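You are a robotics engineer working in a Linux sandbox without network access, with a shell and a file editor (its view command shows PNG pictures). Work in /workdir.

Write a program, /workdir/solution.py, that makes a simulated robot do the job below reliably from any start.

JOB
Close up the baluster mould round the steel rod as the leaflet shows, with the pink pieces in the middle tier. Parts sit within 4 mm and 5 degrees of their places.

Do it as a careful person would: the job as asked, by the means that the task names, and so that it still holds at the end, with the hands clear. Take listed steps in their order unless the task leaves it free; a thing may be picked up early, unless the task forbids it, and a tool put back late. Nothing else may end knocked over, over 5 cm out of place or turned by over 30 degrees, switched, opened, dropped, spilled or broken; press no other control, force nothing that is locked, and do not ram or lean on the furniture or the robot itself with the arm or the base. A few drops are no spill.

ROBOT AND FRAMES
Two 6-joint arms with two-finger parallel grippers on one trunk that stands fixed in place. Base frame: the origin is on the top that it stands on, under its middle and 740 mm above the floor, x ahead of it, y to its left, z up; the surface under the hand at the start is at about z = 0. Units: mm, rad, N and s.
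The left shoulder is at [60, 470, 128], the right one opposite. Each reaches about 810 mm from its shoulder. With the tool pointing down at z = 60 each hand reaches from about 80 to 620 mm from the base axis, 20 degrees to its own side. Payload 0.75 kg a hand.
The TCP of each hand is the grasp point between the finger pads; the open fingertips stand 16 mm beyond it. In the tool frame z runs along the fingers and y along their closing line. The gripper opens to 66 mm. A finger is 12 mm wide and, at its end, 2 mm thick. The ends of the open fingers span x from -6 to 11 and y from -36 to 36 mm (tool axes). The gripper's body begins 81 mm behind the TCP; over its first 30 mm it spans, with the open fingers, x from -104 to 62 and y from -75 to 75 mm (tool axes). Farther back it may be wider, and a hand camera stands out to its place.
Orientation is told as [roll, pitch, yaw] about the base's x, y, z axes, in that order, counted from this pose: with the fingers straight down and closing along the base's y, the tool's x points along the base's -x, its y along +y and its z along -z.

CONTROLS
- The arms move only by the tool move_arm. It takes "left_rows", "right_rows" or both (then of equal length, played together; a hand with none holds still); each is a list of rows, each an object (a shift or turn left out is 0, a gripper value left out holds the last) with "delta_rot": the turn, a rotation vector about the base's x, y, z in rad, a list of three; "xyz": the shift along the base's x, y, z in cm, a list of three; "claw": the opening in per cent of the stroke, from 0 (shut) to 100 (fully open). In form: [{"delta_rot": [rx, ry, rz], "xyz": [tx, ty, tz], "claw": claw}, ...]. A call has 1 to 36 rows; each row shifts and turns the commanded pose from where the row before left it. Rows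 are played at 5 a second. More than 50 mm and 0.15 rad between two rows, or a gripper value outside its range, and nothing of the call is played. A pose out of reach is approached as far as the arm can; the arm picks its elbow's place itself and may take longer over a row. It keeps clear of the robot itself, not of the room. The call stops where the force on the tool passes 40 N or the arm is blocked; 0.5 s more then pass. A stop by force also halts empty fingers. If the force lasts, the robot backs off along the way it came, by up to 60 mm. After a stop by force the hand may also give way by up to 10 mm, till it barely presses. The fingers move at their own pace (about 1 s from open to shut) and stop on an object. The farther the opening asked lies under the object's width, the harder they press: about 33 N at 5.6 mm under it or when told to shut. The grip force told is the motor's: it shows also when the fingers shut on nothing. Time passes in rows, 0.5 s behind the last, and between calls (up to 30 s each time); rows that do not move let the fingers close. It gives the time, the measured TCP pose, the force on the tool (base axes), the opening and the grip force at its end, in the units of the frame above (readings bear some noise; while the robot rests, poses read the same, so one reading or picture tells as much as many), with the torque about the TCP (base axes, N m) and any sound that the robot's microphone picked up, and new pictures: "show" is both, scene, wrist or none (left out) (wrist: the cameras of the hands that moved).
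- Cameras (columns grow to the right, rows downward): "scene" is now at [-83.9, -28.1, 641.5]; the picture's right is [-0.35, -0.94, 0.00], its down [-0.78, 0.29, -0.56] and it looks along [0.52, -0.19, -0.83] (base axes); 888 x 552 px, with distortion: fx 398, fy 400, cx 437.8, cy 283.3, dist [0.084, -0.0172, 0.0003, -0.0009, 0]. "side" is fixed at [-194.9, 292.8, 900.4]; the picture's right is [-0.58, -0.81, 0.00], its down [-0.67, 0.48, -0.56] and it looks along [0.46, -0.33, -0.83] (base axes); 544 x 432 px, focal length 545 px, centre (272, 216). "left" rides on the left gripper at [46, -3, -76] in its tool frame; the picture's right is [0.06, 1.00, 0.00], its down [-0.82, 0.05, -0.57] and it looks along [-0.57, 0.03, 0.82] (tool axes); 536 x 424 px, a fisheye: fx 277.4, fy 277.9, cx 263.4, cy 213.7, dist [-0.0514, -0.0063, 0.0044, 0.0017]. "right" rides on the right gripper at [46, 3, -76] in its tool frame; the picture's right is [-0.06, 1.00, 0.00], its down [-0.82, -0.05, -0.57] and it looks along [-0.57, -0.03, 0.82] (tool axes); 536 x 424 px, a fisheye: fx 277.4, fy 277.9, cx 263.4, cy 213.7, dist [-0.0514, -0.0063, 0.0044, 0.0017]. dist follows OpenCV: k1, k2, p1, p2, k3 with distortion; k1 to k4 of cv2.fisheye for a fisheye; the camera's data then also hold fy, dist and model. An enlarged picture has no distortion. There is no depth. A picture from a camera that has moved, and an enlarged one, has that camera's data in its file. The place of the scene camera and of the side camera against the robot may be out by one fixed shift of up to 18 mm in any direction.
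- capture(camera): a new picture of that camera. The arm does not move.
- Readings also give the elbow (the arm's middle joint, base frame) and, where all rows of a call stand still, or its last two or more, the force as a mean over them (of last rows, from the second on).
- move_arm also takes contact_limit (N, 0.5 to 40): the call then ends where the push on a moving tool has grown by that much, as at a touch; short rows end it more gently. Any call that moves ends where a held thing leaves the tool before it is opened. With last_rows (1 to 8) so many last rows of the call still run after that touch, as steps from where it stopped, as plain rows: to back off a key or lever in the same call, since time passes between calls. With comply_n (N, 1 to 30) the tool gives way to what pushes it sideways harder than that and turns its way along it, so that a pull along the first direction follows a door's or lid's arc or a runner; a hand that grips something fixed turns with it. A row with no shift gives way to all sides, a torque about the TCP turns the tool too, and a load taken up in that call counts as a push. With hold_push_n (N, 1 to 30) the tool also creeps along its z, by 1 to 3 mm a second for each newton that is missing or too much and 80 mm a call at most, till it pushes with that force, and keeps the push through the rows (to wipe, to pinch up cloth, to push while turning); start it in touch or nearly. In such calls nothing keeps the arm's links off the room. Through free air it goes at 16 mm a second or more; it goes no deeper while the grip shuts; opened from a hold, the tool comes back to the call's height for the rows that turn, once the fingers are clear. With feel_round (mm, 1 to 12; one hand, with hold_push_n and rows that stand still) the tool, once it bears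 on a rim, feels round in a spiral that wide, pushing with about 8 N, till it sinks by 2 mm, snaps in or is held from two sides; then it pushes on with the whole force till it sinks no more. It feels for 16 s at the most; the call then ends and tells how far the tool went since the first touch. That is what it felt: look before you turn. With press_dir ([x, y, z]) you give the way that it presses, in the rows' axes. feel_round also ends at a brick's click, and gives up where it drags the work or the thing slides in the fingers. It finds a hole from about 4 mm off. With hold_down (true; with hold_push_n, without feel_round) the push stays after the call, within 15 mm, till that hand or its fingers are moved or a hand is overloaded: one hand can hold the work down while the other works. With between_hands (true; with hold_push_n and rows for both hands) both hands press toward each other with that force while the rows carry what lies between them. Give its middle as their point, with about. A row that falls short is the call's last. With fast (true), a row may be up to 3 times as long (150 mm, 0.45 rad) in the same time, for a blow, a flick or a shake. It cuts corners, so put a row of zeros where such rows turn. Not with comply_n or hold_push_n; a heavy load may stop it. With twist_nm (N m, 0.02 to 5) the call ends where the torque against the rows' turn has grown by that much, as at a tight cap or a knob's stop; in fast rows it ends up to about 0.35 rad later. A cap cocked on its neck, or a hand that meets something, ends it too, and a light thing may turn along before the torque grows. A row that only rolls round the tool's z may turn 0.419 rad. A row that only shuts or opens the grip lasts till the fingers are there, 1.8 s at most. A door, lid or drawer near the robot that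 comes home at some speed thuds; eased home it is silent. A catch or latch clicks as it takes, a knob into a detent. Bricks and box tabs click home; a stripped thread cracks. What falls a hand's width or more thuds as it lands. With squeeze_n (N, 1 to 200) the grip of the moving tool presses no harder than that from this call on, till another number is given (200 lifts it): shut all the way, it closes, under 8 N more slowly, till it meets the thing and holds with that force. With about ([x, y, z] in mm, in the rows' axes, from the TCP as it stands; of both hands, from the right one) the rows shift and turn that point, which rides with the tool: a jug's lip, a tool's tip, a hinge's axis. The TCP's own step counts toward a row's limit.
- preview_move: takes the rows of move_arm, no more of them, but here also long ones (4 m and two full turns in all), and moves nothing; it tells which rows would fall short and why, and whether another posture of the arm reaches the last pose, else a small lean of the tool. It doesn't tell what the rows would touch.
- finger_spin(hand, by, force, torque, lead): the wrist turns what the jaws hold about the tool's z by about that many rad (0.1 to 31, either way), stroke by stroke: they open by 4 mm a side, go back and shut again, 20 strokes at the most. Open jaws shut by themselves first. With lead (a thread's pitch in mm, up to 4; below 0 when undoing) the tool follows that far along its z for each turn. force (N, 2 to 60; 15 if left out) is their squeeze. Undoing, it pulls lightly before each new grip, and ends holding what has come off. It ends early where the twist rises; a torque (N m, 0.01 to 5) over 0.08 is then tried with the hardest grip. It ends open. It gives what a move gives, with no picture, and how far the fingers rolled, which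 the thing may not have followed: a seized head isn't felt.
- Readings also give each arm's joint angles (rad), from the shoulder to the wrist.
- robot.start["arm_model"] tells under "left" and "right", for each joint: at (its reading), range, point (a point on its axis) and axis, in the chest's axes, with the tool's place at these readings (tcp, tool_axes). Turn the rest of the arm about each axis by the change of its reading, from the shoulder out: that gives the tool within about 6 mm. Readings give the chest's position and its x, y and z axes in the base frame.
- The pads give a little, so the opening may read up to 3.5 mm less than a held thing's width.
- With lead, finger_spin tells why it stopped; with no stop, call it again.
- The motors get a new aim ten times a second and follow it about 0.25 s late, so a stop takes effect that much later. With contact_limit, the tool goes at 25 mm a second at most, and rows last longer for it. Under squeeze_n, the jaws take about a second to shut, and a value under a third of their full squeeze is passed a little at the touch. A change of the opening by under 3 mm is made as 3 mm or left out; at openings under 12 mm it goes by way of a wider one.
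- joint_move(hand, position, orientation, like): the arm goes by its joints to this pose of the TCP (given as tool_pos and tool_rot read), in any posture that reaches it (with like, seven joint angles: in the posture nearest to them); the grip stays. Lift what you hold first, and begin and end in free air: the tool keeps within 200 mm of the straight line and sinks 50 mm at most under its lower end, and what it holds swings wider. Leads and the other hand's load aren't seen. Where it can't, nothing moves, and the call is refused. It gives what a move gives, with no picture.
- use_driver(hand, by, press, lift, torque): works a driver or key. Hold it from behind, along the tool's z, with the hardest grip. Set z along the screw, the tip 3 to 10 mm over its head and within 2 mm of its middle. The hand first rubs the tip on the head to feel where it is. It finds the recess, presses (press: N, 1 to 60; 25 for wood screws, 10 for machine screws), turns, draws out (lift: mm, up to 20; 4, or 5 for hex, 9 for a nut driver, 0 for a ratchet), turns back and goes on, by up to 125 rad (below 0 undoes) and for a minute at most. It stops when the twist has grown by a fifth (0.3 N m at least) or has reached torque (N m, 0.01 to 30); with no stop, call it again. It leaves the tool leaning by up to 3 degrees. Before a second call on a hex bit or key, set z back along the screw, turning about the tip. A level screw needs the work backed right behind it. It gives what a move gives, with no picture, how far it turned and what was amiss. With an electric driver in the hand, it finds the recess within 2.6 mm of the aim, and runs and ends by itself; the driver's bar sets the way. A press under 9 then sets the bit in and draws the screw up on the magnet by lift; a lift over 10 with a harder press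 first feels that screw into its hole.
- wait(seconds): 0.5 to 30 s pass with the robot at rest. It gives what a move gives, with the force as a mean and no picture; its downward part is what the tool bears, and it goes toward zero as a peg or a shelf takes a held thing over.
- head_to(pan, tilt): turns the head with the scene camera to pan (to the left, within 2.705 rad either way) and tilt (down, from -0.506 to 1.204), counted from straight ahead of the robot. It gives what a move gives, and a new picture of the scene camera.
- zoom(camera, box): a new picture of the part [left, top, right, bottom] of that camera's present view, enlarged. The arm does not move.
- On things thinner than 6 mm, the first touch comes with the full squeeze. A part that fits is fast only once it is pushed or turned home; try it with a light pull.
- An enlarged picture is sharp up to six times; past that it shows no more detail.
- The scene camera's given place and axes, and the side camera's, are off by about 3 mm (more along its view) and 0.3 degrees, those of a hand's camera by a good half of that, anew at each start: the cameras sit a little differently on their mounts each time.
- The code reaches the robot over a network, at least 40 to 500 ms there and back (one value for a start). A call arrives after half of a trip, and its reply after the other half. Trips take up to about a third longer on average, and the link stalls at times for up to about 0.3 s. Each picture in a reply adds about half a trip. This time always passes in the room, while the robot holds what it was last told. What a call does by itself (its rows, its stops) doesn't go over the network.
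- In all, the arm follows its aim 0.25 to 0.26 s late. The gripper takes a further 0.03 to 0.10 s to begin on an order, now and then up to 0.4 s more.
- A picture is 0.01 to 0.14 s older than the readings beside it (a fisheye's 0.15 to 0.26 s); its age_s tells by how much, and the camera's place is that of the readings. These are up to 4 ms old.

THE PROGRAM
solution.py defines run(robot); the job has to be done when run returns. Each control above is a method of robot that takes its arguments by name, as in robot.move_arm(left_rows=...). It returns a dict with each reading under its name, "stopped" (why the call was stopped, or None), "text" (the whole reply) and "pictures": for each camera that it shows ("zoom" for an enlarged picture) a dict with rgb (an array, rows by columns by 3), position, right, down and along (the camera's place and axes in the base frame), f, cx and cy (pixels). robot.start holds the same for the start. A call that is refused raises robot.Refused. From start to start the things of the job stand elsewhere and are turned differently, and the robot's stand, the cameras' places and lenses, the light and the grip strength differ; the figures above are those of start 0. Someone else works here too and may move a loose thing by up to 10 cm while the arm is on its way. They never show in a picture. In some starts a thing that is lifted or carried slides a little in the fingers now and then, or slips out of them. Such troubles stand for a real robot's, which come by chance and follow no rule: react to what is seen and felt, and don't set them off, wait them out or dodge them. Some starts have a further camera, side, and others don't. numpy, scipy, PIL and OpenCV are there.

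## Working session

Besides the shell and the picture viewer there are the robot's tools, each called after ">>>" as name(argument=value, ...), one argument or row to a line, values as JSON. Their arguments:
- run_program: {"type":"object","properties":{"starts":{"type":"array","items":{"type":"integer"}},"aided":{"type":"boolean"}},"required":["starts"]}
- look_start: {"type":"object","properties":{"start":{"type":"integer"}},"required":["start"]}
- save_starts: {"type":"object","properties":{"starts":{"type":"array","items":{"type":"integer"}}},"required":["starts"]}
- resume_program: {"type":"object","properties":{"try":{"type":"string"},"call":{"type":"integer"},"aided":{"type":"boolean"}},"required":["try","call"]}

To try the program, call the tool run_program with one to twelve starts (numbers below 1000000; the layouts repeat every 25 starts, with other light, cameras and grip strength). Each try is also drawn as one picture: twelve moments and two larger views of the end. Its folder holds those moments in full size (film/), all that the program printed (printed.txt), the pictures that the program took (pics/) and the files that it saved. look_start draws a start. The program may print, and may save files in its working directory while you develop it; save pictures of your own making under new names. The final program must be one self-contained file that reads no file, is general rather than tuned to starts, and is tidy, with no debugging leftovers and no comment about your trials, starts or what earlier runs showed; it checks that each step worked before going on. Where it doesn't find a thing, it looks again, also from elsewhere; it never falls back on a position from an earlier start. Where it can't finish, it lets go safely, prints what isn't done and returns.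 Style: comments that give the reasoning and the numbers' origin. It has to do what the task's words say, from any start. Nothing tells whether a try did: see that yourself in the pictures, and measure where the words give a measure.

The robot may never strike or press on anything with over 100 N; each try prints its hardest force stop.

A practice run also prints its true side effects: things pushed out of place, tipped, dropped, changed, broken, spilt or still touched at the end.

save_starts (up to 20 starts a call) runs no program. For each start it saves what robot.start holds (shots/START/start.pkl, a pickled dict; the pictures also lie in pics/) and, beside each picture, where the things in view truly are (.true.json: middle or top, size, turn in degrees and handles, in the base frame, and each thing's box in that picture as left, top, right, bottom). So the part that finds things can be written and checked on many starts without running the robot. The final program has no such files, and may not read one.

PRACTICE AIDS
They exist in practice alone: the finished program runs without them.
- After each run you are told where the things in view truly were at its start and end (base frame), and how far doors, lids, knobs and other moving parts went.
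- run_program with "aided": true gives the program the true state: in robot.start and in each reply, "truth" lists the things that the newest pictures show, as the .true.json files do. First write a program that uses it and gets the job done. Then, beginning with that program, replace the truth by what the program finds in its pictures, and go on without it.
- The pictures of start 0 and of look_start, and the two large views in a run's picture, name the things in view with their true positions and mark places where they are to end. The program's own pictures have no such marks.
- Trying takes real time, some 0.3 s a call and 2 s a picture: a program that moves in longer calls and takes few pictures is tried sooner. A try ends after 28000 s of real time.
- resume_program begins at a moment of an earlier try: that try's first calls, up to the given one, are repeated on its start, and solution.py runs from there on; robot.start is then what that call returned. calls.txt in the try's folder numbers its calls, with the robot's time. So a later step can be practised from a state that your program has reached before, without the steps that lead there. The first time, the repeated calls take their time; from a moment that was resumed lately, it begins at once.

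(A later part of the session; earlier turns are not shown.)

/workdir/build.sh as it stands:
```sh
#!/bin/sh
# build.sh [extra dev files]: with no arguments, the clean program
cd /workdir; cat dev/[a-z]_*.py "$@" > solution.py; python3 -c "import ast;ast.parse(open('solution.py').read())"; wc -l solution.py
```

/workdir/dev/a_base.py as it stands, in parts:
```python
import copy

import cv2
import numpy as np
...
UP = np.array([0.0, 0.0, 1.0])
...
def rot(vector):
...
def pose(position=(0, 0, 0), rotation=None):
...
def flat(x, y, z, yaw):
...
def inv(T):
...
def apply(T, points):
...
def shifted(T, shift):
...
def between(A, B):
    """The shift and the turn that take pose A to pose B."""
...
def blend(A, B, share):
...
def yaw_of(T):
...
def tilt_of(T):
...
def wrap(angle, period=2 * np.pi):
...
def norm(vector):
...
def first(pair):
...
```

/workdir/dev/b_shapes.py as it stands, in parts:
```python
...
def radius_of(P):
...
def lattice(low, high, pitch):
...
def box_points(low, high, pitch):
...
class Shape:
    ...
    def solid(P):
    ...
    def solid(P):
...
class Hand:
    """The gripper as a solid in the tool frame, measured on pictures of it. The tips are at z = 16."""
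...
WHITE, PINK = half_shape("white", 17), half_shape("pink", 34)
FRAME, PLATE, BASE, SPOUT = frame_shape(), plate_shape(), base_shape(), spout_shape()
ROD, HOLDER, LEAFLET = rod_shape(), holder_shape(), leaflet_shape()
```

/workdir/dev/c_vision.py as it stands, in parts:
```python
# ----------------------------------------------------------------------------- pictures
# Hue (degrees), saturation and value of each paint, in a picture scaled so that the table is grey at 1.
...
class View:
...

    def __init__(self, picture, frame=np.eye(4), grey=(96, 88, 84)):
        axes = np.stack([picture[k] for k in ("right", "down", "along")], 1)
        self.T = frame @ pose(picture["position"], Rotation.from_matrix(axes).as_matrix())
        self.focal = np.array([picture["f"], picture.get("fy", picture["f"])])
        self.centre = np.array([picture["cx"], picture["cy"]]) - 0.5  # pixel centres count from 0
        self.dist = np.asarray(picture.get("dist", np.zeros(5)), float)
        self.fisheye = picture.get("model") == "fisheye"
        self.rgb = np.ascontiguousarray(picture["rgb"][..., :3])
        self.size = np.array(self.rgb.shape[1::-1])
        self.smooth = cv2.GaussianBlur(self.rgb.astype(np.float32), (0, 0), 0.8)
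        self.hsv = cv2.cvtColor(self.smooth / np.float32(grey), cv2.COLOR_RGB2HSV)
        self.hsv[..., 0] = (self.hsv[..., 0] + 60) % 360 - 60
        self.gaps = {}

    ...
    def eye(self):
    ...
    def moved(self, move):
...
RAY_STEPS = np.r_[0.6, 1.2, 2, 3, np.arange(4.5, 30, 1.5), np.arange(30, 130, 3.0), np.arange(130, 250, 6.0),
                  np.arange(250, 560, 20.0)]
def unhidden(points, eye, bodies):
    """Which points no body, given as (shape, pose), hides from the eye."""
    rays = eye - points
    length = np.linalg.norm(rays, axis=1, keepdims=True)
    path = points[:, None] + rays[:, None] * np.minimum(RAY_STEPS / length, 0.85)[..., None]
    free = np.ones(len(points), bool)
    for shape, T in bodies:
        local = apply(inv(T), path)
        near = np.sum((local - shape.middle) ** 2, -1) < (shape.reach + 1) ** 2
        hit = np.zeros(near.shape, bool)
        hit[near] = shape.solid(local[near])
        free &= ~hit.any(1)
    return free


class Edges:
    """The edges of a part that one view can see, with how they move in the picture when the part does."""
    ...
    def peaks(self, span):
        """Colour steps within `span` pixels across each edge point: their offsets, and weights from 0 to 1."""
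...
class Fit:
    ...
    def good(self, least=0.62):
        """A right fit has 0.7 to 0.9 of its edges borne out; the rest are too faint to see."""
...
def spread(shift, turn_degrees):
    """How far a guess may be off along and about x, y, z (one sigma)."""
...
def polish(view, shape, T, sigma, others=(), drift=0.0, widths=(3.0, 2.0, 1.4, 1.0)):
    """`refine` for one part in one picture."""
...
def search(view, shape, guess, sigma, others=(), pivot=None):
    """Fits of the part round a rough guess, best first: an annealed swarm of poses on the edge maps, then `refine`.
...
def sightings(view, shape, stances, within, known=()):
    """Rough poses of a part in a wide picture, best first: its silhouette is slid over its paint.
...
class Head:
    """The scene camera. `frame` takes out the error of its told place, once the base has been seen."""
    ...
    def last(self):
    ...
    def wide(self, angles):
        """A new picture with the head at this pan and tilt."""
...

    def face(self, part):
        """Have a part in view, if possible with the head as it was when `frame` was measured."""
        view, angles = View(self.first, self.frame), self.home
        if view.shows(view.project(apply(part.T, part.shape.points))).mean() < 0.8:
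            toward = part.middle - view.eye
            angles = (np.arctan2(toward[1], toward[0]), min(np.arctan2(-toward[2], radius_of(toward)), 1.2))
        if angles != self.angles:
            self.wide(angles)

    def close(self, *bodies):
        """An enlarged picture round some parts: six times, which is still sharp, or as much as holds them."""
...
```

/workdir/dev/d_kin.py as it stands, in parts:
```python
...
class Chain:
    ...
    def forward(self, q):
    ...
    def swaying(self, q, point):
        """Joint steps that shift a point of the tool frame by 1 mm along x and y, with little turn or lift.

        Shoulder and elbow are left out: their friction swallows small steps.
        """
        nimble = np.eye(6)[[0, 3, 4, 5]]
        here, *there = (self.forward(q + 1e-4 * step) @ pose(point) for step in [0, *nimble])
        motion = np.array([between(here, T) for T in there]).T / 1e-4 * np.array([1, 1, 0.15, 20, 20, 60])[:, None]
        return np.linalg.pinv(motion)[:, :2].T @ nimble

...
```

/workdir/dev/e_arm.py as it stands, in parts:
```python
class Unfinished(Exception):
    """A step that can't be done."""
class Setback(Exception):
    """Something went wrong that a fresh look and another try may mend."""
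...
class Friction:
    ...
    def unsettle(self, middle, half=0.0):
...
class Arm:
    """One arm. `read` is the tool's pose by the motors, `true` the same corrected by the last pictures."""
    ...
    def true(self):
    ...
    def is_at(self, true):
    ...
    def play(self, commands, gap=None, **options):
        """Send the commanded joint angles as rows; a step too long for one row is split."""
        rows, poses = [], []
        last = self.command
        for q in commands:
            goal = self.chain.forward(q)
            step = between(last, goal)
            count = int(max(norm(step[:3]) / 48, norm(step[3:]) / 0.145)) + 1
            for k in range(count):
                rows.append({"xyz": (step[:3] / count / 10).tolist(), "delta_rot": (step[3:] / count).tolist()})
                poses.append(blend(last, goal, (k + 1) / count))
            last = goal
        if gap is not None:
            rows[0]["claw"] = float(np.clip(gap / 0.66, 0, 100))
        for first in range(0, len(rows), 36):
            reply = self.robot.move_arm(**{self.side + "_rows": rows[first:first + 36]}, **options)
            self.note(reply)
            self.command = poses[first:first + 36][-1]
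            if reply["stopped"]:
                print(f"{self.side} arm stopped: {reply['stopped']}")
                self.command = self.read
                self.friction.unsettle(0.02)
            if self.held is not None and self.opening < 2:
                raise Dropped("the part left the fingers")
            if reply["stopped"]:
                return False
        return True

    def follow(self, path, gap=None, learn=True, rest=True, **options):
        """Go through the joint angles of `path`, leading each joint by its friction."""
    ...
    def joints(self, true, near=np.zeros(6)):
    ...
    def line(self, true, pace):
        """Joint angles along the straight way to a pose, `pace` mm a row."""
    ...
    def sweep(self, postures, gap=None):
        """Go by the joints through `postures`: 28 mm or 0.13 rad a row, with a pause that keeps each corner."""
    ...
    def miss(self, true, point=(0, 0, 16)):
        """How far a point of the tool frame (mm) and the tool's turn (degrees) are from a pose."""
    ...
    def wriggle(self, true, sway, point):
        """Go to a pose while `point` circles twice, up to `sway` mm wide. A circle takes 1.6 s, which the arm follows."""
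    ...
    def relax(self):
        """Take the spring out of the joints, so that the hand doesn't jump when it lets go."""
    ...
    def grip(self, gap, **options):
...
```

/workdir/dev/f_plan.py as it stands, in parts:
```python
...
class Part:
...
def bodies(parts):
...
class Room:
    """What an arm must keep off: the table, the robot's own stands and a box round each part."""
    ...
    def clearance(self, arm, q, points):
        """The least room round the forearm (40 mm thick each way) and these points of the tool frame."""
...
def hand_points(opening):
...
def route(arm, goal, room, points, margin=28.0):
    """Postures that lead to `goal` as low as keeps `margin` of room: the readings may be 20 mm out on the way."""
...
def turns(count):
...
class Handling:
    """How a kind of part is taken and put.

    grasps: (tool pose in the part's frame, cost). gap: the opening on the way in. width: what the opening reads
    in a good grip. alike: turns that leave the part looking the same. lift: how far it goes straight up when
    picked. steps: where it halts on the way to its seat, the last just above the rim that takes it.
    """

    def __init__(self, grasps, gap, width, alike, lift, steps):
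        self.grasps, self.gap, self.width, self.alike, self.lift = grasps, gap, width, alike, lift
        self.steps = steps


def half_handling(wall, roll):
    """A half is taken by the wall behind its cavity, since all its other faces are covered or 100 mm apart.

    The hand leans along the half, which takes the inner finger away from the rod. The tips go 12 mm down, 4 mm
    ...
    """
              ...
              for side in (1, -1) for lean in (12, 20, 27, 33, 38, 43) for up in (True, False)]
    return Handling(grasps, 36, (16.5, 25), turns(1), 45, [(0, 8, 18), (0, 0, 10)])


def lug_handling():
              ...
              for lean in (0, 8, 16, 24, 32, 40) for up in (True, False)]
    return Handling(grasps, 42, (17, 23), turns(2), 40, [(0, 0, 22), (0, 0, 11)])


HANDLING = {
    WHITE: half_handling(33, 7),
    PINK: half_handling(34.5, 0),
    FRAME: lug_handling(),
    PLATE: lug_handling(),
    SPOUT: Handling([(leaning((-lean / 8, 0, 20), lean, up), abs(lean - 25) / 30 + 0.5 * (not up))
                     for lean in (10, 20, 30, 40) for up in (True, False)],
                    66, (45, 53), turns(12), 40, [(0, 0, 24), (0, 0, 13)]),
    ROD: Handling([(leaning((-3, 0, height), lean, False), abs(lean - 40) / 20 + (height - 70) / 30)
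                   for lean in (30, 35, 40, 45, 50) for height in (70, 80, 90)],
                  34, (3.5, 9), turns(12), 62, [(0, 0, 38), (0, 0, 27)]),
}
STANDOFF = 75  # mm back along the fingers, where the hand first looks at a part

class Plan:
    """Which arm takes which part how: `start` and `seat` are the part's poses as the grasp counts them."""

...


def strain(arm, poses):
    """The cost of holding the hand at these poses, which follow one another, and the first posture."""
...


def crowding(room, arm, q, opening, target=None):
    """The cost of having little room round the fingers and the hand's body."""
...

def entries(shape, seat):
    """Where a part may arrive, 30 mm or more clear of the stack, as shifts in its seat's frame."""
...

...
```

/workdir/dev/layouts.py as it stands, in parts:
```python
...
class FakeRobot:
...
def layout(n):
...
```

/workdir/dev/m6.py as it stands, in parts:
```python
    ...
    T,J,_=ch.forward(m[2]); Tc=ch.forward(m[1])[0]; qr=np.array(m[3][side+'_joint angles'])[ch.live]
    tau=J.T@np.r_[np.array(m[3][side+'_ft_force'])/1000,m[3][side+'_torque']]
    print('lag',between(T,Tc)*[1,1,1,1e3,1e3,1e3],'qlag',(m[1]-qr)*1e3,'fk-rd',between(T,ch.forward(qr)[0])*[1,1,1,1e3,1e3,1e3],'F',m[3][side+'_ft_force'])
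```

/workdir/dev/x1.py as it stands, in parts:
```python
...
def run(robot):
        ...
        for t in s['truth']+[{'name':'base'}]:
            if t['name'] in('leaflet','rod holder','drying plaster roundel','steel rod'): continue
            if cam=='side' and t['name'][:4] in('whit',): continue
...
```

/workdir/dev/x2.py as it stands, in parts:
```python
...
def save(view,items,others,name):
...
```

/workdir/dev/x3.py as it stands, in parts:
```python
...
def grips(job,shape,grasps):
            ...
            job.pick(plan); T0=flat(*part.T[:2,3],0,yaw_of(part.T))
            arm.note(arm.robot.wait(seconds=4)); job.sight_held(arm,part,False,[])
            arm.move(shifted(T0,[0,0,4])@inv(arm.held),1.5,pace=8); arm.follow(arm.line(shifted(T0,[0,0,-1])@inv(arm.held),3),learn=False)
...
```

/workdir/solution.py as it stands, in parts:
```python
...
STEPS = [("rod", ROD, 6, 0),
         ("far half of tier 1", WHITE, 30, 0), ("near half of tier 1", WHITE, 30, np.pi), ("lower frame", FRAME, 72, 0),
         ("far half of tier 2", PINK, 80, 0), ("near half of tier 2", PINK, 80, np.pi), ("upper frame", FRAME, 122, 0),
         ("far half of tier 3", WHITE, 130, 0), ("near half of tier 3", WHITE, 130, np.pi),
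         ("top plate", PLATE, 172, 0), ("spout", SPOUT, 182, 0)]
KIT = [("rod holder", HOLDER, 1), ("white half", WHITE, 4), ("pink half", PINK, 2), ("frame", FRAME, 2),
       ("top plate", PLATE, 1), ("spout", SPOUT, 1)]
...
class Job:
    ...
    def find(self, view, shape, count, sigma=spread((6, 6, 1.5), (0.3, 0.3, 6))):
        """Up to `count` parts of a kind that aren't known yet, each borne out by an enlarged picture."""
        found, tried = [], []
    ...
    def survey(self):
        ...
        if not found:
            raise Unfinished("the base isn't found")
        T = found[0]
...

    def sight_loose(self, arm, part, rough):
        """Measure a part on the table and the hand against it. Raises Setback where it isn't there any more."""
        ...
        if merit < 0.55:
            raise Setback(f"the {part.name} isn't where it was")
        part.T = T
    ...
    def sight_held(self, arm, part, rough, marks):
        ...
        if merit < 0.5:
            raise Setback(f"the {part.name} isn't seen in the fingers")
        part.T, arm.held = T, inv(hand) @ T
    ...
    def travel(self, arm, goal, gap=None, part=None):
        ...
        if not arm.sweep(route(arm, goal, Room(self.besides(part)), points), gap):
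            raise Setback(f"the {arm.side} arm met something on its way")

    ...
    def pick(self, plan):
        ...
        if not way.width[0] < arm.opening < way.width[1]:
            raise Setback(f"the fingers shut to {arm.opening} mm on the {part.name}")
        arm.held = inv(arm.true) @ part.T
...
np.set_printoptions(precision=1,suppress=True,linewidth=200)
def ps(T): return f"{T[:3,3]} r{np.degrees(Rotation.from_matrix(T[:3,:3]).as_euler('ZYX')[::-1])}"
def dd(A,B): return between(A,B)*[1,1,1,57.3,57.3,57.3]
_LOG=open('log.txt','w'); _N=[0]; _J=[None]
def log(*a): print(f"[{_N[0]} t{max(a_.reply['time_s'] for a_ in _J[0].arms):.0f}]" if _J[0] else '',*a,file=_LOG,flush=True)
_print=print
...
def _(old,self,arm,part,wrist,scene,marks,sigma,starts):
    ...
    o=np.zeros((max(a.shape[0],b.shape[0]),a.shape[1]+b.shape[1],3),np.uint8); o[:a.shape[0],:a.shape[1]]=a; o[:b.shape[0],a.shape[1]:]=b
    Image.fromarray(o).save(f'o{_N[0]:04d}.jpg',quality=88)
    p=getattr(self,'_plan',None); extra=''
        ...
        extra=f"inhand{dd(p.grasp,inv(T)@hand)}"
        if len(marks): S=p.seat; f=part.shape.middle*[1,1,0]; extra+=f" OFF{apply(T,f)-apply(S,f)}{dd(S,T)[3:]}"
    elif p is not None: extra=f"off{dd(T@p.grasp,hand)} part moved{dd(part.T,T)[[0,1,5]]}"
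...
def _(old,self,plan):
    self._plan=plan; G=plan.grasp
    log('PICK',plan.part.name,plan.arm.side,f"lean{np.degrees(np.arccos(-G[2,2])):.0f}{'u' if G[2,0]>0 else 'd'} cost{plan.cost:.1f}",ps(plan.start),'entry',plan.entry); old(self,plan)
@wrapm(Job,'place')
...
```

```bash
cd /workdir && python3 - <<'E'
def sub(path,old,new,count=1):
    s=open(path).read(); assert old in s,(path,old); open(path,'w').write(s.replace(old,new,count))
c='dev/c_vision.py'
sub(c,'''    rays = eye - points
    length = np.linalg.norm(rays, axis=1, keepdims=True)
    path = points[:, None] + rays[:, None] * np.minimum(RAY_STEPS / length, 0.85)[..., None]
    free = np.ones(len(points), bool)
    for shape, T in bodies:
        local = apply(inv(T), path)
        near = np.sum((local - shape.middle) ** 2, -1) < (shape.reach + 1) ** 2
        hit = np.zeros(near.shape, bool)
        hit[near] = shape.solid(local[near])
        free &= ~hit.any(1)
    return free
''','''    length = np.linalg.norm(eye - points, axis=1, keepdims=True)
    rays = (eye - points) / length
    free = np.ones(len(points), bool)
    for shape, T in bodies:
        # Only the steps inside a ball round the body are tested.
        toward = apply(T, shape.middle) - points
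        nearest = np.sum(toward * rays, 1, keepdims=True)
        chord = (shape.reach + 1) ** 2 - np.sum(toward ** 2, 1, keepdims=True) + nearest ** 2
        ray, step = np.nonzero(((RAY_STEPS - nearest) ** 2 < chord) & (RAY_STEPS < 0.85 * length) & free[:, None])
        free[ray[shape.solid(apply(inv(T), points[ray] + rays[ray] * RAY_STEPS[step, None]))]] = False
    return free
''')
a='dev/a_base.py'
sub(a,"import copy\n","import copy\nfrom collections import namedtuple\n")
f='dev/f_plan.py'
sub(f,'''lift: how far it goes straight up when
    picked. steps: where it halts on the way to its seat, the last just above the rim that takes it.
    """

    def __init__(self, grasps, gap, width, alike, lift, steps):
        self.grasps, self.gap, self.width, self.alike, self.lift = grasps, gap, width, alike, lift
        self.steps = steps
''','''lift: how far it goes straight up when
    picked. sway: how wide it circles while it seeks its seat.
    """

    def __init__(self, grasps, gap, width, alike, lift, sway):
        self.grasps, self.gap, self.width, self.alike = grasps, gap, width, alike
        self.lift, self.sway = lift, sway
''')
sub(f,"turns(1), 45, [(0, 8, 18), (0, 0, 10)])","turns(1), 45, 2.0)")
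sub(f,"turns(2), 40, [(0, 0, 22), (0, 0, 11)])","turns(2), 40, 2.0)")
sub(f,"turns(12), 40, [(0, 0, 24), (0, 0, 13)])","turns(12), 40, 2.0)")
sub(f,"turns(12), 62, [(0, 0, 38), (0, 0, 27)])","turns(12), 62, 1.5)")
s=open(f).read(); s=s[:s.index('class Plan:')]+'''# Which arm takes which part how. `start` is the part's pose as the grasp counts it, and `turn` takes the
# seat's frame to that count. `entry` is where the part arrives, as a shift in the seat's frame.
Plan = namedtuple("Plan", "cost arm part grasp start turn entry")


'''+s[s.index('def strain('):s.index('def entries(')]+'''def blindness(eye, arm, shape, T, hand):
    """The share of a part that the hand and its forearm hide from the scene camera."""
    points = apply(T, shape.filling[::len(shape.filling) // 61])
    return 1 - unhidden(points, eye, arm.bodies(hand, 25)).mean()


def entries(shape, seat):
    """Where a part may arrive, 30 mm or more clear of the stack, as shifts in its seat's frame."""
    if shape in (WHITE, PINK):  # from behind, since its cavity is open toward the rod
        return [(x, 48, 38) for x in (0, -45, 45)]
    return [(0, 0, 58)] if shape is ROD else [(0, 0, max(232 - seat[2, 3], 44))]  # the rod ends at 200


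def ways_to_put(arm, shape, grasp, seat, room, eye):
    """For one grasp: (cost, the turn of the seat, the entry, the posture there)."""
    way = HANDLING[shape]
    for turn in way.alike:
        hand = seat @ turn @ grasp
        for entry in entries(shape, seat):
            cost, postures = strain(arm, [hand @ pose((0, 0, -50)), hand, seat @ pose(entry) @ turn @ grasp])
            if cost < np.inf:
                cost += crowding(room, arm, postures[1], np.mean(way.width) + 4) + 0.5 * abs(postures[1][3])
            if cost < np.inf:
                yield cost + 3 * blindness(eye, arm, shape, seat, hand) + abs(entry[0]) / 300, turn, entry, postures[-1]


def ways_to_take(arm, part, grasp, room, eye):
    """For one grasp: (cost, the part's pose turned as the grasp counts it, the posture there)."""
    way = HANDLING[part.shape]
    for turn in way.alike:
        hand = part.T @ turn @ grasp
        cost, postures = strain(arm, [hand @ pose((0, 0, -STANDOFF)), hand, shifted(hand, UP * way.lift)])
        if cost < np.inf:
            cost += crowding(room, arm, postures[1], way.gap, part) + 0.3 * abs(postures[1][3])
        if cost < np.inf:
            cost += max(25 - room.clearance(arm, postures[0], hand_points(way.gap)), 0) / 5
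            yield cost + blindness(eye, arm, part.shape, part.T, hand), part.T @ turn, postures[1]


def plans(arms, parts, seat, things, eye):
    """Every way to bring one of these like parts to the seat, cheapest first."""
    shape = parts[0].shape
    whole, rooms = Room(things), [Room([thing for thing in things if thing is not part]) for part in parts]
    found = []
    for arm in arms:
        for grasp, grasp_cost in HANDLING[shape].grasps:
            puts = list(ways_to_put(arm, shape, grasp, seat, whole, eye))
            for part, room in zip(parts, rooms) if puts else ():
                for take_cost, start, q in ways_to_take(arm, part, grasp, room, eye):
                    costs = [put[0] + 0.25 * abs(put[3] - q).max() for put in puts]
                    _, turn, entry, _ = puts[np.argmin(costs)]
                    found.append(Plan(grasp_cost + take_cost + min(costs), arm, part, grasp, start, turn, entry))
    return sorted(found, key=first)


'''
open(f,'w').write(s)
E
cat > dev/g_job.py <<'E'
# ----------------------------------------------------------------------------- the job
# The leaflet's steps: the part, the height of its foot, its turn against the base, and how deep it goes into its fit.
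Step = namedtuple("Step", "name shape height turn depth")
STEPS = [Step("rod", ROD, 10, 0, 20),
         Step("far half of tier 1", WHITE, 30, 0, 7), Step("near half of tier 1", WHITE, 30, np.pi, 7),
         Step("lower frame", FRAME, 72, 0, 8),
         Step("far half of tier 2", PINK, 80, 0, 7), Step("near half of tier 2", PINK, 80, np.pi, 7),
         Step("upper frame", FRAME, 122, 0, 8),
         Step("far half of tier 3", WHITE, 130, 0, 7), Step("near half of tier 3", WHITE, 130, np.pi, 7),
         Step("top plate", PLATE, 172, 0, 8), Step("spout", SPOUT, 181.5, 0, 10)]
NAMES = {HOLDER: "rod holder", WHITE: "white half", PINK: "pink half", FRAME: "frame", PLATE: "top plate", SPOUT: "spout"}
PERIOD = {WHITE: 360, PINK: 360, FRAME: 180, PLATE: 180, BASE: 180, HOLDER: 90, SPOUT: 1}
ROUND = (ROD, SPOUT)
PARKED = np.array([0, -0.15, 1.57, 0, 1.72, 0])  # drawn in, fingers down, outside the scene camera's view of the parts
STILL = np.eye(4)


def on_table(point, margin):
    return -margin < point[0] < 720 + margin and abs(point[1]) < 720 + margin


def stances(shape):
    return [flat(0, 0, 0, np.radians(angle)) for angle in range(0, PERIOD[shape], 10)]


def leeway(shape, shift, tilt, turn):
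    """`spread` for an upright part: a round one shows no turn, so none is sought."""
    return spread(shift, (tilt, tilt, 0.01 if shape in ROUND else turn))


def corners(shape):
    """The points at a part's foot that have to go into its fit."""
    if shape in ROUND:
        return np.zeros((1, 3))
    return lattice((-46, 0 if shape in (WHITE, PINK) else -40, 0), (46, 40, 0), 999)


def misfit(shape, T, seat):
    """How far a part's corners are from their places: the most sideways, the lowest and the highest above them."""
    off = apply(T, corners(shape)) - apply(seat, corners(shape))
    return radius_of(off).max(), off[:, 2].min(), off[:, 2].max()


def merit_of(fits):
    weights = np.sqrt([fit.count for fit in fits])
    return weights @ [fit.support for fit in fits] / (1 + weights.sum())


class Job:
    def __init__(self, robot):
        self.head = Head(robot)
        self.arms = [Arm(robot, "left"), Arm(robot, "right")]
        self.others, self.loose, self.stack = [], [], []

    @property
    def things(self):
        return self.others + self.loose + self.stack

    @property
    def steps_left(self):
        return STEPS[max(len(self.stack) - 1, 0):]

    def besides(self, part):
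        return [thing for thing in self.things if thing is not part]

    def seat(self, step):
        return self.stack[0].T @ flat(0, 0, step.height, step.turn)

    # ------------------------------------------------------------------------- finding
    def find(self, view, shape, count, sigma=spread((6, 6, 0.6), (0.3, 0.3, 6))):
        """Up to `count` parts of a kind that aren't known yet, each borne out by an enlarged picture."""
        found, tried = [], []
        known = [thing for thing in self.things if thing.shape is shape]
        for _, T in sightings(view, shape, stances(shape), on_table, bodies(known)):
            middle = apply(T, shape.middle)
            if any(norm(middle - apply(F, shape.middle)) < 45 for F in found + [thing.T for thing in known]):
                continue
            if any(norm(between(T, old)[3:]) < 0.6 and norm(middle - apply(old, shape.middle)) < 30 for old in tried):
                continue
            tried.append(T)
            fit = search(self.head.close((shape, T)), shape, T, sigma, bodies(self.things))[0]
            if fit.good():
                found.append(fit.T)
            if len(found) == count or len(tried) > count + 7:
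                break
        return found

    def outlooks(self):
        """Wide pictures: the usual one, then with the head turned to either side and toward the robot's own foot."""
        pan, tilt = self.head.home
        for angles in ((pan, tilt), (pan + 0.5, tilt), (pan - 0.5, tilt), (pan, 1.2)):
            yield self.head.wide(angles)

    def survey(self):
        """Find the base, which is screwed down level and so tells the scene camera's error, then all the rest."""
        for arm in self.arms:  # up first: the hands start only a little above the rod
            arm.sweep([arm.q + [0, -0.2, 0.08, 0, 0.1, 0], np.r_[arm.q[0], PARKED[1:]], PARKED])
        for view in self.outlooks():
            found = self.find(view, BASE, 1, spread(10, (1, 1, 6)))
            if found:
                break
        else:
            raise Unfinished("the base isn't found")
        T = found[0]
        self.head.settle(flat(T[0, 3], T[1, 3], 0, yaw_of(T)) @ inv(T))
        self.stack.append(Part("base", BASE, flat(T[0, 3], T[1, 3], 0, wrap(yaw_of(T), np.pi) % -np.pi)))
        leans = [flat(0, 0, 0, np.radians(angle)) @ pose(rotation=rot([-0.47, 0, 0])) for angle in range(-120, -59, 5)]
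        self.others += [Part("leaflet", LEAFLET, T) for _, T in sightings(self.head.last, LEAFLET, leans, on_table)[:1]]
        self.take_stock()

    def missing(self, shape):
        needed = 1 if shape is HOLDER else sum(step.shape is shape for step in self.steps_left)
        return needed - sum(thing.shape is shape for thing in self.others + self.loose)

    def still_there(self, part):
        self.head.face(part)
        fit = polish(self.head.close((part.shape, part.T)), part.shape, part.T,
                     leeway(part.shape, (1, 1, 0.3), 0.3, 1), bodies(self.besides(part)))
        part.T = fit.T
        return fit.good()

    def take_stock(self):
        """With the arms parked: keep the loose things that are still in their places, and look for the rest."""
        self.loose = [part for part in self.loose if part.shape is not ROD and self.still_there(part)]
        self.others = [thing for thing in self.others if thing.shape is LEAFLET or self.still_there(thing)]
        for view in self.outlooks():
            for shape, name in NAMES.items():
                if self.missing(shape):
                    found = [Part(name, shape, T) for T in self.find(view, shape, self.missing(shape))]
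                    (self.others if shape is HOLDER else self.loose).extend(found)
            if not any(map(self.missing, NAMES)):
                break
        if self.missing(ROD):
            self.loose += [Part("rod", ROD, thing.T @ pose((0, 0, 6))) for thing in self.others if thing.shape is HOLDER]

    # ------------------------------------------------------------------------- measuring
    def settle(self, arm, wrist, scene, free, marks, of_part=STILL, of_hand=STILL):
        """Fit some parts and the hand to both cameras at once, after a first move of the first part and the hand.

        `free` maps each part to its leeway. The scene camera sees these parts in the room; the hand's camera sees
        them, and the `marks`, from the hand. Returns the merit, the first part's own merit, the poses and the hand.
        """
        part = next(iter(free))
        hand, view = of_hand @ arm.true, wrist.moved(of_hand)
        poses = {thing: of_part @ thing.T if thing is part else thing.T for thing in self.things}
        sights = []
        for thing in [*free, *marks]:
            around = [(other.shape, T) for other, T in poses.items() if other is not thing]
            signs = [int(thing is other) for other in free]
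            sights.append((view, thing.shape, poses[thing], around + [(Hand(arm.opening, ()), hand)], signs + [-1]))
            if thing in free:
                sights.append((scene, thing.shape, poses[thing], around + arm.bodies(hand, arm.opening), signs + [0]))
        moves, fits = refine(sights, apply(poses[part], part.shape.middle), np.concatenate([*free.values(), spread(3, 1)]))
        found = {thing: move @ poses[thing] for thing, move in zip(free, moves)}
        return merit_of(fits), merit_of(fits[:2]), found, moves[-1] @ hand

    def hand_moves(self, arm, wrist, mark, sigma):
        """Moves of the hand that would explain where its camera sees a mark."""
        hidden = bodies(self.besides(mark)) + [(Hand(arm.opening, ()), arm.true)]
        return [mark.T @ inv(fit.T) for fit in search(wrist, mark.shape, mark.T, sigma, hidden, arm.true[:3, 3])]

    def sight_loose(self, arm, part, rough):
        """Measure a part that isn't held, and the hand against it and its neighbours."""
        wrist, scene = arm.look(), self.head.close((part.shape, part.T))
        marks = [thing for thing in self.besides(part) if thing.shape not in (ROD, LEAFLET)]
        marks = sorted(marks, key=lambda thing: norm(thing.middle - part.middle))[:2]
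        free = {part: leeway(ROD, 0.5, 0.7, 0) if part.shape is ROD else leeway(part.shape, (1, 1, 0.3), 0.1, 1)}
        best = self.settle(arm, wrist, scene, free, marks)
        if rough or best[1] < 0.72:
            sigma = spread(9, 2.5) if rough else spread(4, 1.2)
            for mark in [part] * (part.shape is not ROD) + marks[:1]:
                for move in self.hand_moves(arm, wrist, mark, sigma)[:2]:
                    best = max(best, self.settle(arm, wrist, scene, free, marks, STILL, move), key=first)
        _, merit, found, hand = best
        if merit < (0.4 if part.shape is ROD else 0.55):
            raise Setback(f"the {part.name} isn't where it was")
        part.T = found[part]
        arm.is_at(hand)

    def sight_held(self, arm, part, rough, near=(), marks=()):
        """Measure the part in the fingers, in the room and in the hand, together with the `near` parts of the stack."""
        wrist = arm.look()
        part.T = arm.true @ arm.held
        shape = part.shape
        scene = self.head.close(*bodies([part] if rough else [part, *near]))
        free = {part: leeway(shape, 3, 3, 3), **{thing: leeway(thing.shape, (0.7, 0.7, 0.2), 0.3, 0.6) for thing in near}}
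        best = self.settle(arm, wrist, scene, free, marks)
        if rough or min(best[:2]) < 0.75:
            fingers = [(Hand(arm.opening, ()), arm.true)]
            slid = search(wrist, shape, part.T, leeway(shape, 3, 4, 4), fingers, arm.true[:3, 3])[0].T @ inv(part.T)
            sigma = spread(7, 2) if rough else spread(2.5, 0.8)
            hidden = bodies(self.besides(part)) + arm.bodies(arm.true, arm.opening)
            moves = [STILL, search(scene, shape, slid @ part.T, sigma, hidden)[0].T @ inv(slid @ part.T)]
            moves += [self.hand_moves(arm, wrist, mark, sigma)[0] for mark in [*near, *marks][:1]]
            for move in moves:
                best = max(best, self.settle(arm, wrist, scene, free, marks, move @ slid, move), key=first)
        _, merit, found, hand = best
        if merit < 0.5:
            raise Setback(f"the {part.name} isn't seen in the fingers")
        for thing, T in found.items():
            thing.T = T
        arm.held = inv(hand) @ part.T
        arm.is_at(hand)

    # ------------------------------------------------------------------------- moving
    def travel(self, arm, goal, gap=None, part=None):
        points = hand_points(max(arm.opening, gap or 0))
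        if part is not None:
            load = np.concatenate([box_points(low, high, 14) for low, high in part.shape.boxes])
            points = np.r_[points, apply(arm.held, load)]
        if not arm.sweep(route(arm, goal, Room(self.besides(part)), points), gap):
            raise Setback(f"the {arm.side} arm met something on its way")

    def park(self, arm):
        if abs(arm.q - PARKED).max() > 0.15:
            self.travel(arm, PARKED)

    def pick(self, plan):
        arm, part, way = plan.arm, plan.part, HANDLING[plan.part.shape]
        part.T = plan.start
        self.head.face(part)
        self.travel(arm, arm.joints(part.T @ plan.grasp @ pose((0, 0, -STANDOFF))), way.gap)
        self.sight_loose(arm, part, True)
        arm.move(part.T @ plan.grasp @ pose((0, 0, -32)), 2.5, tries=2)
        self.sight_loose(arm, part, False)
        arm.move(part.T @ plan.grasp, 1.5, pace=10)
        self.sight_loose(arm, part, False)
        if arm.miss(part.T @ plan.grasp)[0] > 1.8:
            arm.move(part.T @ plan.grasp, 1.3)
        arm.grip(0)
        if not way.width[0] < arm.opening < way.width[1]:
            raise Setback(f"the fingers shut to {arm.opening} mm on the {part.name}")
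        arm.held = inv(arm.true) @ part.T
        arm.friction.unsettle(0.006)
        arm.move(shifted(arm.true, UP * way.lift), 6, pace=8)
        self.sight_held(arm, part, False)

    def release(self, arm):
        arm.relax()
        arm.held = None
        arm.grip(arm.opening + 9)
        arm.friction.unsettle(0.006)
        arm.move(arm.true @ pose((0, 0, -50)), 8, pace=8, tries=1)

    def recover(self, plan):
        """Put down what is held, where it was taken from, and get both hands out of the way."""
        arm, part = plan.arm, plan.part
        if arm.held is not None and arm.opening > 2:
            hand = plan.start @ inv(arm.held)
            self.travel(arm, arm.joints(shifted(hand, UP * 40)), part=part)
            self.sight_held(arm, part, True)
            arm.move(shifted(plan.start, UP * 6) @ inv(arm.held), 2)
            arm.follow(arm.line(shifted(plan.start, -2 * UP) @ inv(arm.held), 3), learn=False)
            part.T = plan.start
        self.release(arm)
        for arm in self.arms:
            self.park(arm)

    def do(self, step):
        parts = [part for part in self.loose if part.shape is step.shape]
        options = plans(self.arms, parts, self.seat(step), self.things, self.head.last.eye) if parts else []
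        if not options:
            raise Unfinished(f"no arm can take the {step.name}" if parts else f"the {step.name} isn't found")
        plan = options[0]
        try:
            for arm in self.arms:
                if arm is not plan.arm:
                    self.park(arm)
            self.pick(plan)
            Fitting(self, plan, step).carry_out()
        except Setback as why:
            print(f"{step.name}: {why}")
            self.recover(plan)
            self.take_stock()


class Fitting:
    """Bringing a held part into its seat on the stack."""

    def __init__(self, job, plan, step):
        self.job, self.plan, self.step = job, plan, step
        self.arm, self.part, self.shape = plan.arm, plan.part, step.shape
        built = list(zip(job.stack[2:], STEPS[1:]))
        level = max([done.height for _, done in built if done.height < step.height], default=0)
        self.under = [part for part, done in built if done.height == level]
        self.near = self.under + [part for part, done in built if done.height == step.height]
        self.marks = [part for part in job.stack[::-1] if part.shape in (BASE, FRAME) and part not in self.near]

    def seat(self):
        """The seat on the parts below as they really lie: every fit has 1 mm of play each way."""
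        base = self.job.stack[0].T
        below = [part.T for part in self.under] or [base]
        x, y, _ = np.mean([T[:3, 3] for T in below], 0)
        yaw = yaw_of(base) + np.mean([wrap(yaw_of(T) - yaw_of(base), np.pi) for T in below]) * (self.shape not in ROUND)
        return flat(x, y, self.step.height, yaw + self.step.turn)

    def hand(self, seat, shift):
        """The hand's pose that has the part at this shift from a seat."""
        return seat @ pose(shift) @ self.plan.turn @ inv(self.arm.held)

    def foot(self):
        return apply(self.arm.held, corners(self.shape).mean(0))

    def misfit(self):
        return misfit(self.shape, self.arm.true @ self.arm.held, self.seat() @ self.plan.turn)

    def look(self, rough=False):
        self.job.sight_held(self.arm, self.part, rough, self.near, self.marks)

    def hover(self):
        """Get the part just above its rim, near enough for the chamfers and the sway to catch it."""
        above = (0, 2 * (self.shape in (WHITE, PINK)), self.step.depth + 6)  # a half stays shy of its mate
        for _ in range(4):
            self.arm.move(self.hand(self.seat(), above), 1.8, pace=12, point=self.foot())
            self.look()
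            if self.arm.miss(self.hand(self.seat(), above), self.foot())[0] < 3:
                break

    def lower(self, sway):
        """Work the part down. The chamfers are too rough to steer it, but act as a ratchet while it circles.

        Each round aims only 4.5 mm below where the part is, which presses with some 3 N: more would twist it in
        the fingers and make the soft arm skid.
        """
        arm, depth, bias, stalls = self.arm, self.step.depth, np.zeros(3), 0
        while stalls < 2:
            _, low, high = self.misfit()
            height = (low + high) / 2
            inside = height < depth - 3.5
            seat = blend(self.seat(), self.job.seat(self.step), 0.5 * inside)
            level = -2.5 if inside else min(height - 4.5, depth - 2)
            arm.wriggle(self.hand(seat, bias + UP * level), sway * (0.6 if inside else 1), self.foot())
            there = apply(inv(seat) @ arm.true, self.foot()) - apply(self.plan.turn, corners(self.shape).mean(0))
            if inside:
                return
            bias = np.clip(bias - 0.5 * there * [1, 1, 0], -2, 2)
            stalls += there[2] > height - 1

    def is_in(self):
        """All corners are well past the chamfers, so that the part would slide home by itself."""
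        return self.misfit()[2] < max(3.5, self.step.depth - 10) and tilt_of(self.part.T) < 3.5

    def carry_out(self):
        job, arm, part = self.job, self.arm, self.part
        job.head.face(job.stack[0])
        job.travel(arm, arm.joints(self.hand(self.seat(), self.plan.entry)), part=part)
        self.look(rough=True)
        if self.shape in (FRAME, PLATE, SPOUT):  # over the rod first
            arm.move(self.hand(self.seat(), self.plan.entry), 3, point=self.foot())
        for attempt in range(8):
            if attempt % 2 == 0:
                self.hover()
            self.lower(HANDLING[self.shape].sway * (1 + 0.15 * attempt))
            self.look()
            if self.is_in():
                break
        else:
            self.hover()
            raise Setback("it doesn't go into its seat")
        job.release(arm)
        hidden = bodies(job.besides(part)) + arm.bodies(arm.true, arm.opening)
        scene = job.head.close((part.shape, part.T))
        fit = search(scene, part.shape, part.T, leeway(part.shape, 1.2, 1, 1), hidden)[0]
        part.T = fit.T
        job.loose.remove(part)
        job.stack.append(part)


def run(robot):
    job = Job(robot)
    job.survey()
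    for _ in range(len(STEPS) + 3):
        if job.steps_left:
            job.do(job.steps_left[0])
    for arm in job.arms:
        job.park(arm)
E
python3 - <<'E'
def sub(path,old,new,count=1):
    s=open(path).read(); assert old in s,(path,old); open(path,'w').write(s.replace(old,new,count))
c='/workdir/dev/c_vision.py'
sub(c,'''    def face(self, part):''','''    def settle(self, frame):
        """Take the present view, with this correction, as the usual one."""
        self.frame, self.first, self.home = frame, self.picture, self.angles

    def face(self, part):''')
E
cat > dev/hooks.py <<'E'


# ---- development hooks
from PIL import Image
import time as _time, pickle, traceback
_REC=open('rec.pkl','wb')
np.set_printoptions(precision=1,suppress=True,linewidth=200)
def ps(T): return f"{T[:3,3]} r{np.degrees(Rotation.from_matrix(T[:3,:3]).as_euler('ZYX')[::-1])}"
def dd(A,B): return between(A,B)*[1,1,1,57.3,57.3,57.3]
_LOG=open('log.txt','w'); _N=[0]; _J=[None]; _S={'settles':[],'fit':None,'plan':None,'fits':None}
def log(*a): _print(f"[{_N[0]} t{max(a_.reply['time_s'] for a_ in _J[0].arms):.0f}]" if _J[0] else '',*a,file=_LOG,flush=True)
_print=print
def print(*a,**k): _print(*a,**k); log('PRINT',*a)
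def overlay(view,items,others):
    im=view.rgb.copy()
    for shape,T in items:
        e=Edges(view,shape,T,[o for o in others+items if o[1] is not T],apply(T,shape.middle))
        if not len(e.pixels): continue
        off,st=e.peaks(4); ok=(st*np.exp(-.5*off**2)).max(1)>0.4
        for p,o in zip(e.pixels,ok): cv2.circle(im,tuple(np.round(p*16).astype(int)),9,(0,255,0) if o else (255,0,0),-1,cv2.LINE_AA,4)
    return im
def wrapm(cls,name):
    def deco(f):
        old=getattr(cls,name); setattr(cls,name,lambda self,*a,**k: f(old,self,*a,**k))
    return deco
class Counting:
    def __init__(s,r): s._r=r; s.start=r.start; s.Refused=r.Refused
    def __getattr__(s,n):
        f=getattr(s._r,n)
        def g(**k):
            _N[0]+=1; r=f(**k)
            if n in('move_arm','wait'): pickle.dump((_N[0],n,k,{a:b for a,b in r.items() if a not in('pictures',)},[a.command for a in _J[0].arms]),_REC); _REC.flush()
            if r.get('sound'): log('SOUND',r['sound'])
            return r
        return g
SHAPES=dict(WHITE=WHITE,PINK=PINK,FRAME=FRAME,PLATE=PLATE,BASE=BASE,SPOUT=SPOUT,ROD=ROD,HOLDER=HOLDER,LEAFLET=LEAFLET)
class _P(pickle.Pickler):
    def persistent_id(s,o):
        if isinstance(o,Counting): return 'robot'
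        if isinstance(o,Shape): return next(k for k,v in SHAPES.items() if v is o)
def _flat(o): return {k:v for k,v in o.__dict__.items()}
def checkpoint(job,extra=None):
    """state as plain data"""
    nm=lambda p:(p.name,next(k for k,v in SHAPES.items() if v is p.shape),p.T)
    strip=lambda pic:{k:(v[:,:,:]*0 if k=='rgb' else v) for k,v in pic.items()}
    d=dict(n=_N[0],lists={k:[nm(p) for p in getattr(job,k)] for k in('others','loose','stack')},extra=extra,
           head=dict(frame=job.head.frame,home=job.head.home,angles=job.head.angles,grey=job.head.grey,picture=strip(job.head.picture),first=strip(job.head.first)),
           arms=[dict(fr=_flat(a.friction),chain=_flat(a.chain),own={k:({x:y for x,y in v.items() if x!='pictures'} if k=='reply' else v) for k,v in a.__dict__.items() if k not in('robot','chain','friction')}) for a in job.arms])
    import gzip; pickle.dump(d,gzip.open(f'cp{_N[0]:04d}.gz','wb',1))
def restore(robot,path):
    import gzip; d=pickle.load(gzip.open(path)); job=object.__new__(Job); r=Counting(robot); _N[0]=d['n']
    def mk(c,a): o=object.__new__(c); o.__dict__.update(a); return o
    job.head=mk(Head,dict(d['head'],robot=r)); job.arms=[mk(Arm,dict(a['own'],robot=r,chain=mk(Chain,a['chain']),friction=mk(Friction,a['fr']))) for a in d['arms']]
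    for k,v in d['lists'].items(): setattr(job,k,[Part(n,SHAPES[s],T) for n,s,T in v])
    _J[0]=job; return job,d['extra']
@wrapm(Job,'__init__')
def _(old,self,robot): old(self,Counting(robot)); _J[0]=self
@wrapm(Job,'take_stock')
def _(old,self):
    try: old(self)
    finally: log('STOCK',' | '.join(f"{t.name} {t.T[:3,3]} {np.degrees(yaw_of(t.T)):.0f}" for t in self.things))
@wrapm(Job,'do')
def _(old,self,step): checkpoint(self); old(self,step)
_refine=refine
def refine(*a,**k): r=_refine(*a,**k); _S['fits']=r[1]; return r
@wrapm(Job,'settle')
def _(old,self,arm,wrist,scene,free,marks,*a):
    r=old(self,arm,wrist,scene,free,marks,*a); _S['settles'].append((r,wrist,scene,list(free),list(marks),_S['fits'],arm.true,{t:t.T for t in self.things})); return r
def _sight(old,self,arm,part,*a,**k):
    _S['settles']=[]; t0=_time.process_time()
    try: return old(self,arm,part,*a,**k)
    finally:
      if _S['settles']:
        (merit,own,found,hand),wrist,scene,free,marks,fits,before,poses=max(_S['settles'],key=lambda s:s[0][0]); T=found[part]; cpu=_time.process_time()-t0
        B=lambda ts:[(t.shape,found.get(t,poses[t])) for t in ts]
        a=overlay(scene,B(free),B([t for t in poses if t not in free])+arm.bodies(hand,arm.opening))
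        b=overlay(wrist.moved(hand@inv(before)),B(free+marks),B([t for t in poses if t not in free+marks])+[(Hand(arm.opening,()),hand)])
        o=np.zeros((max(a.shape[0],b.shape[0]),a.shape[1]+b.shape[1],3),np.uint8); o[:a.shape[0],:a.shape[1]]=a; o[:b.shape[0],a.shape[1]:]=b
        Image.fromarray(o).save(f'o{_N[0]:04d}.jpg',quality=85)
        p=_S['plan']; F=_S['fit']; extra=''
        if arm.held is not None:
            extra=f"in{dd(p.grasp,inv(T)@hand)}"
            if F is not None:
                S=F.seat()@p.turn; f=corners(part.shape).mean(0); extra+=f" OFF{apply(T,f)-apply(S,f)}{dd(S,T)[3:]}"+''.join(f" n{(found[t]-poses[t])[:2,3]}" for t in free[1:])
        elif p is not None: extra=f"off{dd(T@p.grasp,hand)} moved{dd(poses[part],T)[[0,1,5]]}"
        log(f"  see x{len(_S['settles'])} {cpu:.1f}s m{merit:.2f}",' '.join(f'{f.support*100:.0f}/{f.count}' for f in fits),'dh',dd(before,hand),extra)
wrapm(Job,'sight_loose')(_sight); wrapm(Job,'sight_held')(_sight)
@wrapm(Arm,'move')
def _(old,self,true,*a,**k):
    n=_N[0]; r=old(self,true,*a,**k); log('  move',r,_N[0]-n,np.round(self.miss(true,k.get('point',(0,0,16))),1)); return r
@wrapm(Arm,'wriggle')
def _(old,self,true,sway,point):
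    r=old(self,true,sway,point); F=_S['fit']; S=F.seat()@F.plan.turn; f=apply(S,corners(F.shape).mean(0))
    log(f'  wrig {sway:.1f} aim',apply(true,point)-f,'got',apply(self.true,point)-f,dd(true,self.true)[3:],'F',np.round(self.reply[self.side+'_ft_force'])); return r
@wrapm(Arm,'grip')
def _(old,self,*a,**k): old(self,*a,**k); log('  grip',self.opening,self.squeeze)
@wrapm(Job,'travel')
def _(old,self,arm,goal,*a,**k):
    old(self,arm,goal,*a,**k); log('  travel',arm.side,'miss',dd(arm.chain.forward(goal),arm.read)[:3],'q',np.round(arm.q,2).tolist())
@wrapm(Job,'pick')
def _(old,self,plan):
    _S['plan']=plan; _S['fit']=None; G=plan.grasp
    log('PICK',plan.part.name,plan.arm.side,f"lean{np.degrees(np.arccos(-G[2,2])):.0f}{'u' if G[2,0]>0 else 'd'} cost{plan.cost:.1f}",ps(plan.start),'entry',plan.entry); old(self,plan)
@wrapm(Fitting,'carry_out')
def _(old,self):
    p=self.plan; job=self.job; _S['fit']=self; _S['plan']=p
    checkpoint(job,dict(arm=job.arms.index(p.arm),part=job.loose.index(p.part),rest=(p.grasp,p.start,p.turn,p.entry))); log('PLACE',self.step.name)
    try: old(self)
    finally: _S['fit']=None
    f=corners(self.shape).mean(0); S=job.seat(self.step)@p.turn
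    log('PLACED',self.step.name,apply(p.part.T,f)-apply(S,f),dd(S,p.part.T)[3:])
_run=run
def run(robot):
    t0=_time.time()
    try: _run(robot)
    except BaseException: log(traceback.format_exc()); raise
    finally: print('left',len(_J[0].steps_left),'calls',_N[0],'real',round(_time.time()-t0),'cpu',round(_time.process_time()))
E
cat > dev/t_plan.txt <<'E'
exec(open('/workdir/dev/tools.py').read()); exec(open('/workdir/dev/layouts.py').read())
def desc(p):
    G=p.grasp; lean=np.degrees(np.arccos(-G[2,2])); up=G[2,0]>0
    return f"{p.arm.side[0]}{lean:.0f}{'u' if up else 'd'}:{p.cost:.1f}"
for n in map(int,sys.argv[1:]):
    things=layout(n); r=FakeRobot(n); arms=[Arm(r,'left'),Arm(r,'right')]; B=things[-1].T; loose=list(things); out=[]; t0=time.time()
    for st in STEPS:
        seat=B@flat(0,0,st.height,st.turn)
        c=[p for p in loose if p.shape is st.shape]
        P=plans(arms,c,seat,things,np.array([-84,-28,641.]))
        if not P: out.append('NONE'); p=c[0]
        else: out.append(desc(P[0])); p=P[0].part
        p.T=seat; loose.remove(p)
    print(n,round(time.time()-t0),' '.join(out))
E
(python3 dev/t_plan.txt 0 1 2 3 4 5 6 & python3 dev/t_plan.txt 7 8 9 10 11 12; wait); ./build.sh dev/hooks.py
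```

```text
7 3 l50d:1.5 r34u:2.1 l34u:2.7 r16u:1.2 r43u:2.7 l33u:3.8 r8d:1.7 l39d:4.9 l34u:2.9 r16d:1.5 r20u:1.6
8 3 l40d:1.3 l34u:2.5 l34u:2.5 r16u:1.2 l38u:2.3 l38u:2.9 r24u:1.2 l28u:2.0 l34u:2.5 r16u:0.8 r30u:2.6
9 3 l50d:1.7 r34d:2.8 l34u:2.7 r24u:1.1 r38d:3.0 l38u:2.8 r24u:1.6 l43u:2.8 l34u:3.0 r24u:0.7 r20u:1.7
10 4 l50d:1.5 r34u:2.2 l34u:2.9 r16u:1.1 l33u:2.6 l33u:3.3 l24u:1.2 l34u:2.1 l34u:3.1 r24u:0.7 r20u:1.8
11 3 l50d:1.5 l34u:2.5 l34u:2.7 r24u:1.1 l33d:4.8 l33u:3.7 l24d:1.1 l34u:2.0 l34u:2.8 r24u:0.7 r20u:2.3
12 3 l40d:1.4 l34d:2.9 l34u:2.6 r24u:1.0 l38d:4.0 l38u:3.3 r24u:1.1 l28u:2.0 l34u:2.5 r24u:0.7 r30u:2.6
0 3 l50d:1.7 l34d:3.0 l34u:3.2 r24u:0.9 l33u:4.6 r43u:3.7 r0d:2.1 l34u:2.2 l39u:3.3 r16d:1.5 r20u:1.6
1 3 l50d:1.7 l34u:2.5 l34u:2.8 r24u:1.1 l38u:2.7 l33d:4.4 r16d:1.3 l43u:3.0 l34u:2.9 r24u:0.7 r20u:1.7
2 3 l50d:1.7 l34u:2.8 l34u:2.8 r24u:0.9 l38u:2.5 r38u:3.0 r24u:1.1 l43u:2.9 r21d:7.5 r24u:0.7 r20u:1.7
3 3 l50d:1.6 l34u:2.2 l34u:2.6 r24u:0.9 l38u:2.6 l33u:3.2 r8d:1.7 l43u:2.8 l34u:2.8 r24u:0.7 r20u:1.7
4 3 l50d:1.5 r39u:2.7 l34u:2.6 r24u:1.0 l38u:2.3 l33u:3.1 r24u:1.1 l34u:2.0 l34u:2.7 r24u:0.7 r30u:2.4
5 3 l50d:1.5 l34u:2.7 l34u:2.7 r24u:0.8 l33u:7.4 l38u:3.0 r24u:1.0 l28u:2.1 l34u:2.8 r24u:0.8 r20u:2.4
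6 3 l50d:1.6 l34u:2.2 l34u:2.7 r24u:1.1 l38u:2.6 l33u:2.9 r16u:1.1 l39u:3.0 l34u:3.1 r24d:1.6 r20u:1.7
1631 solution.py
```

```bash
cd /workdir && python3 - <<'E'
p='dev/hooks.py'; s=open(p).read()
s=s.replace("            _N[0]+=1; r=f(**k)\n","            if _time.time()-_T0>CAP: raise Capped()\n            _N[0]+=1; r=f(**k)\n").replace("class Counting:","_T0=_time.time(); CAP=1300\nclass Capped(Exception): pass\nclass Counting:").replace("    except BaseException: log(","    except Capped: pass\n    except BaseException: log(")
open(p,'w').write(s)
E
./build.sh dev/hooks.py
```

```text
1635 solution.py
```

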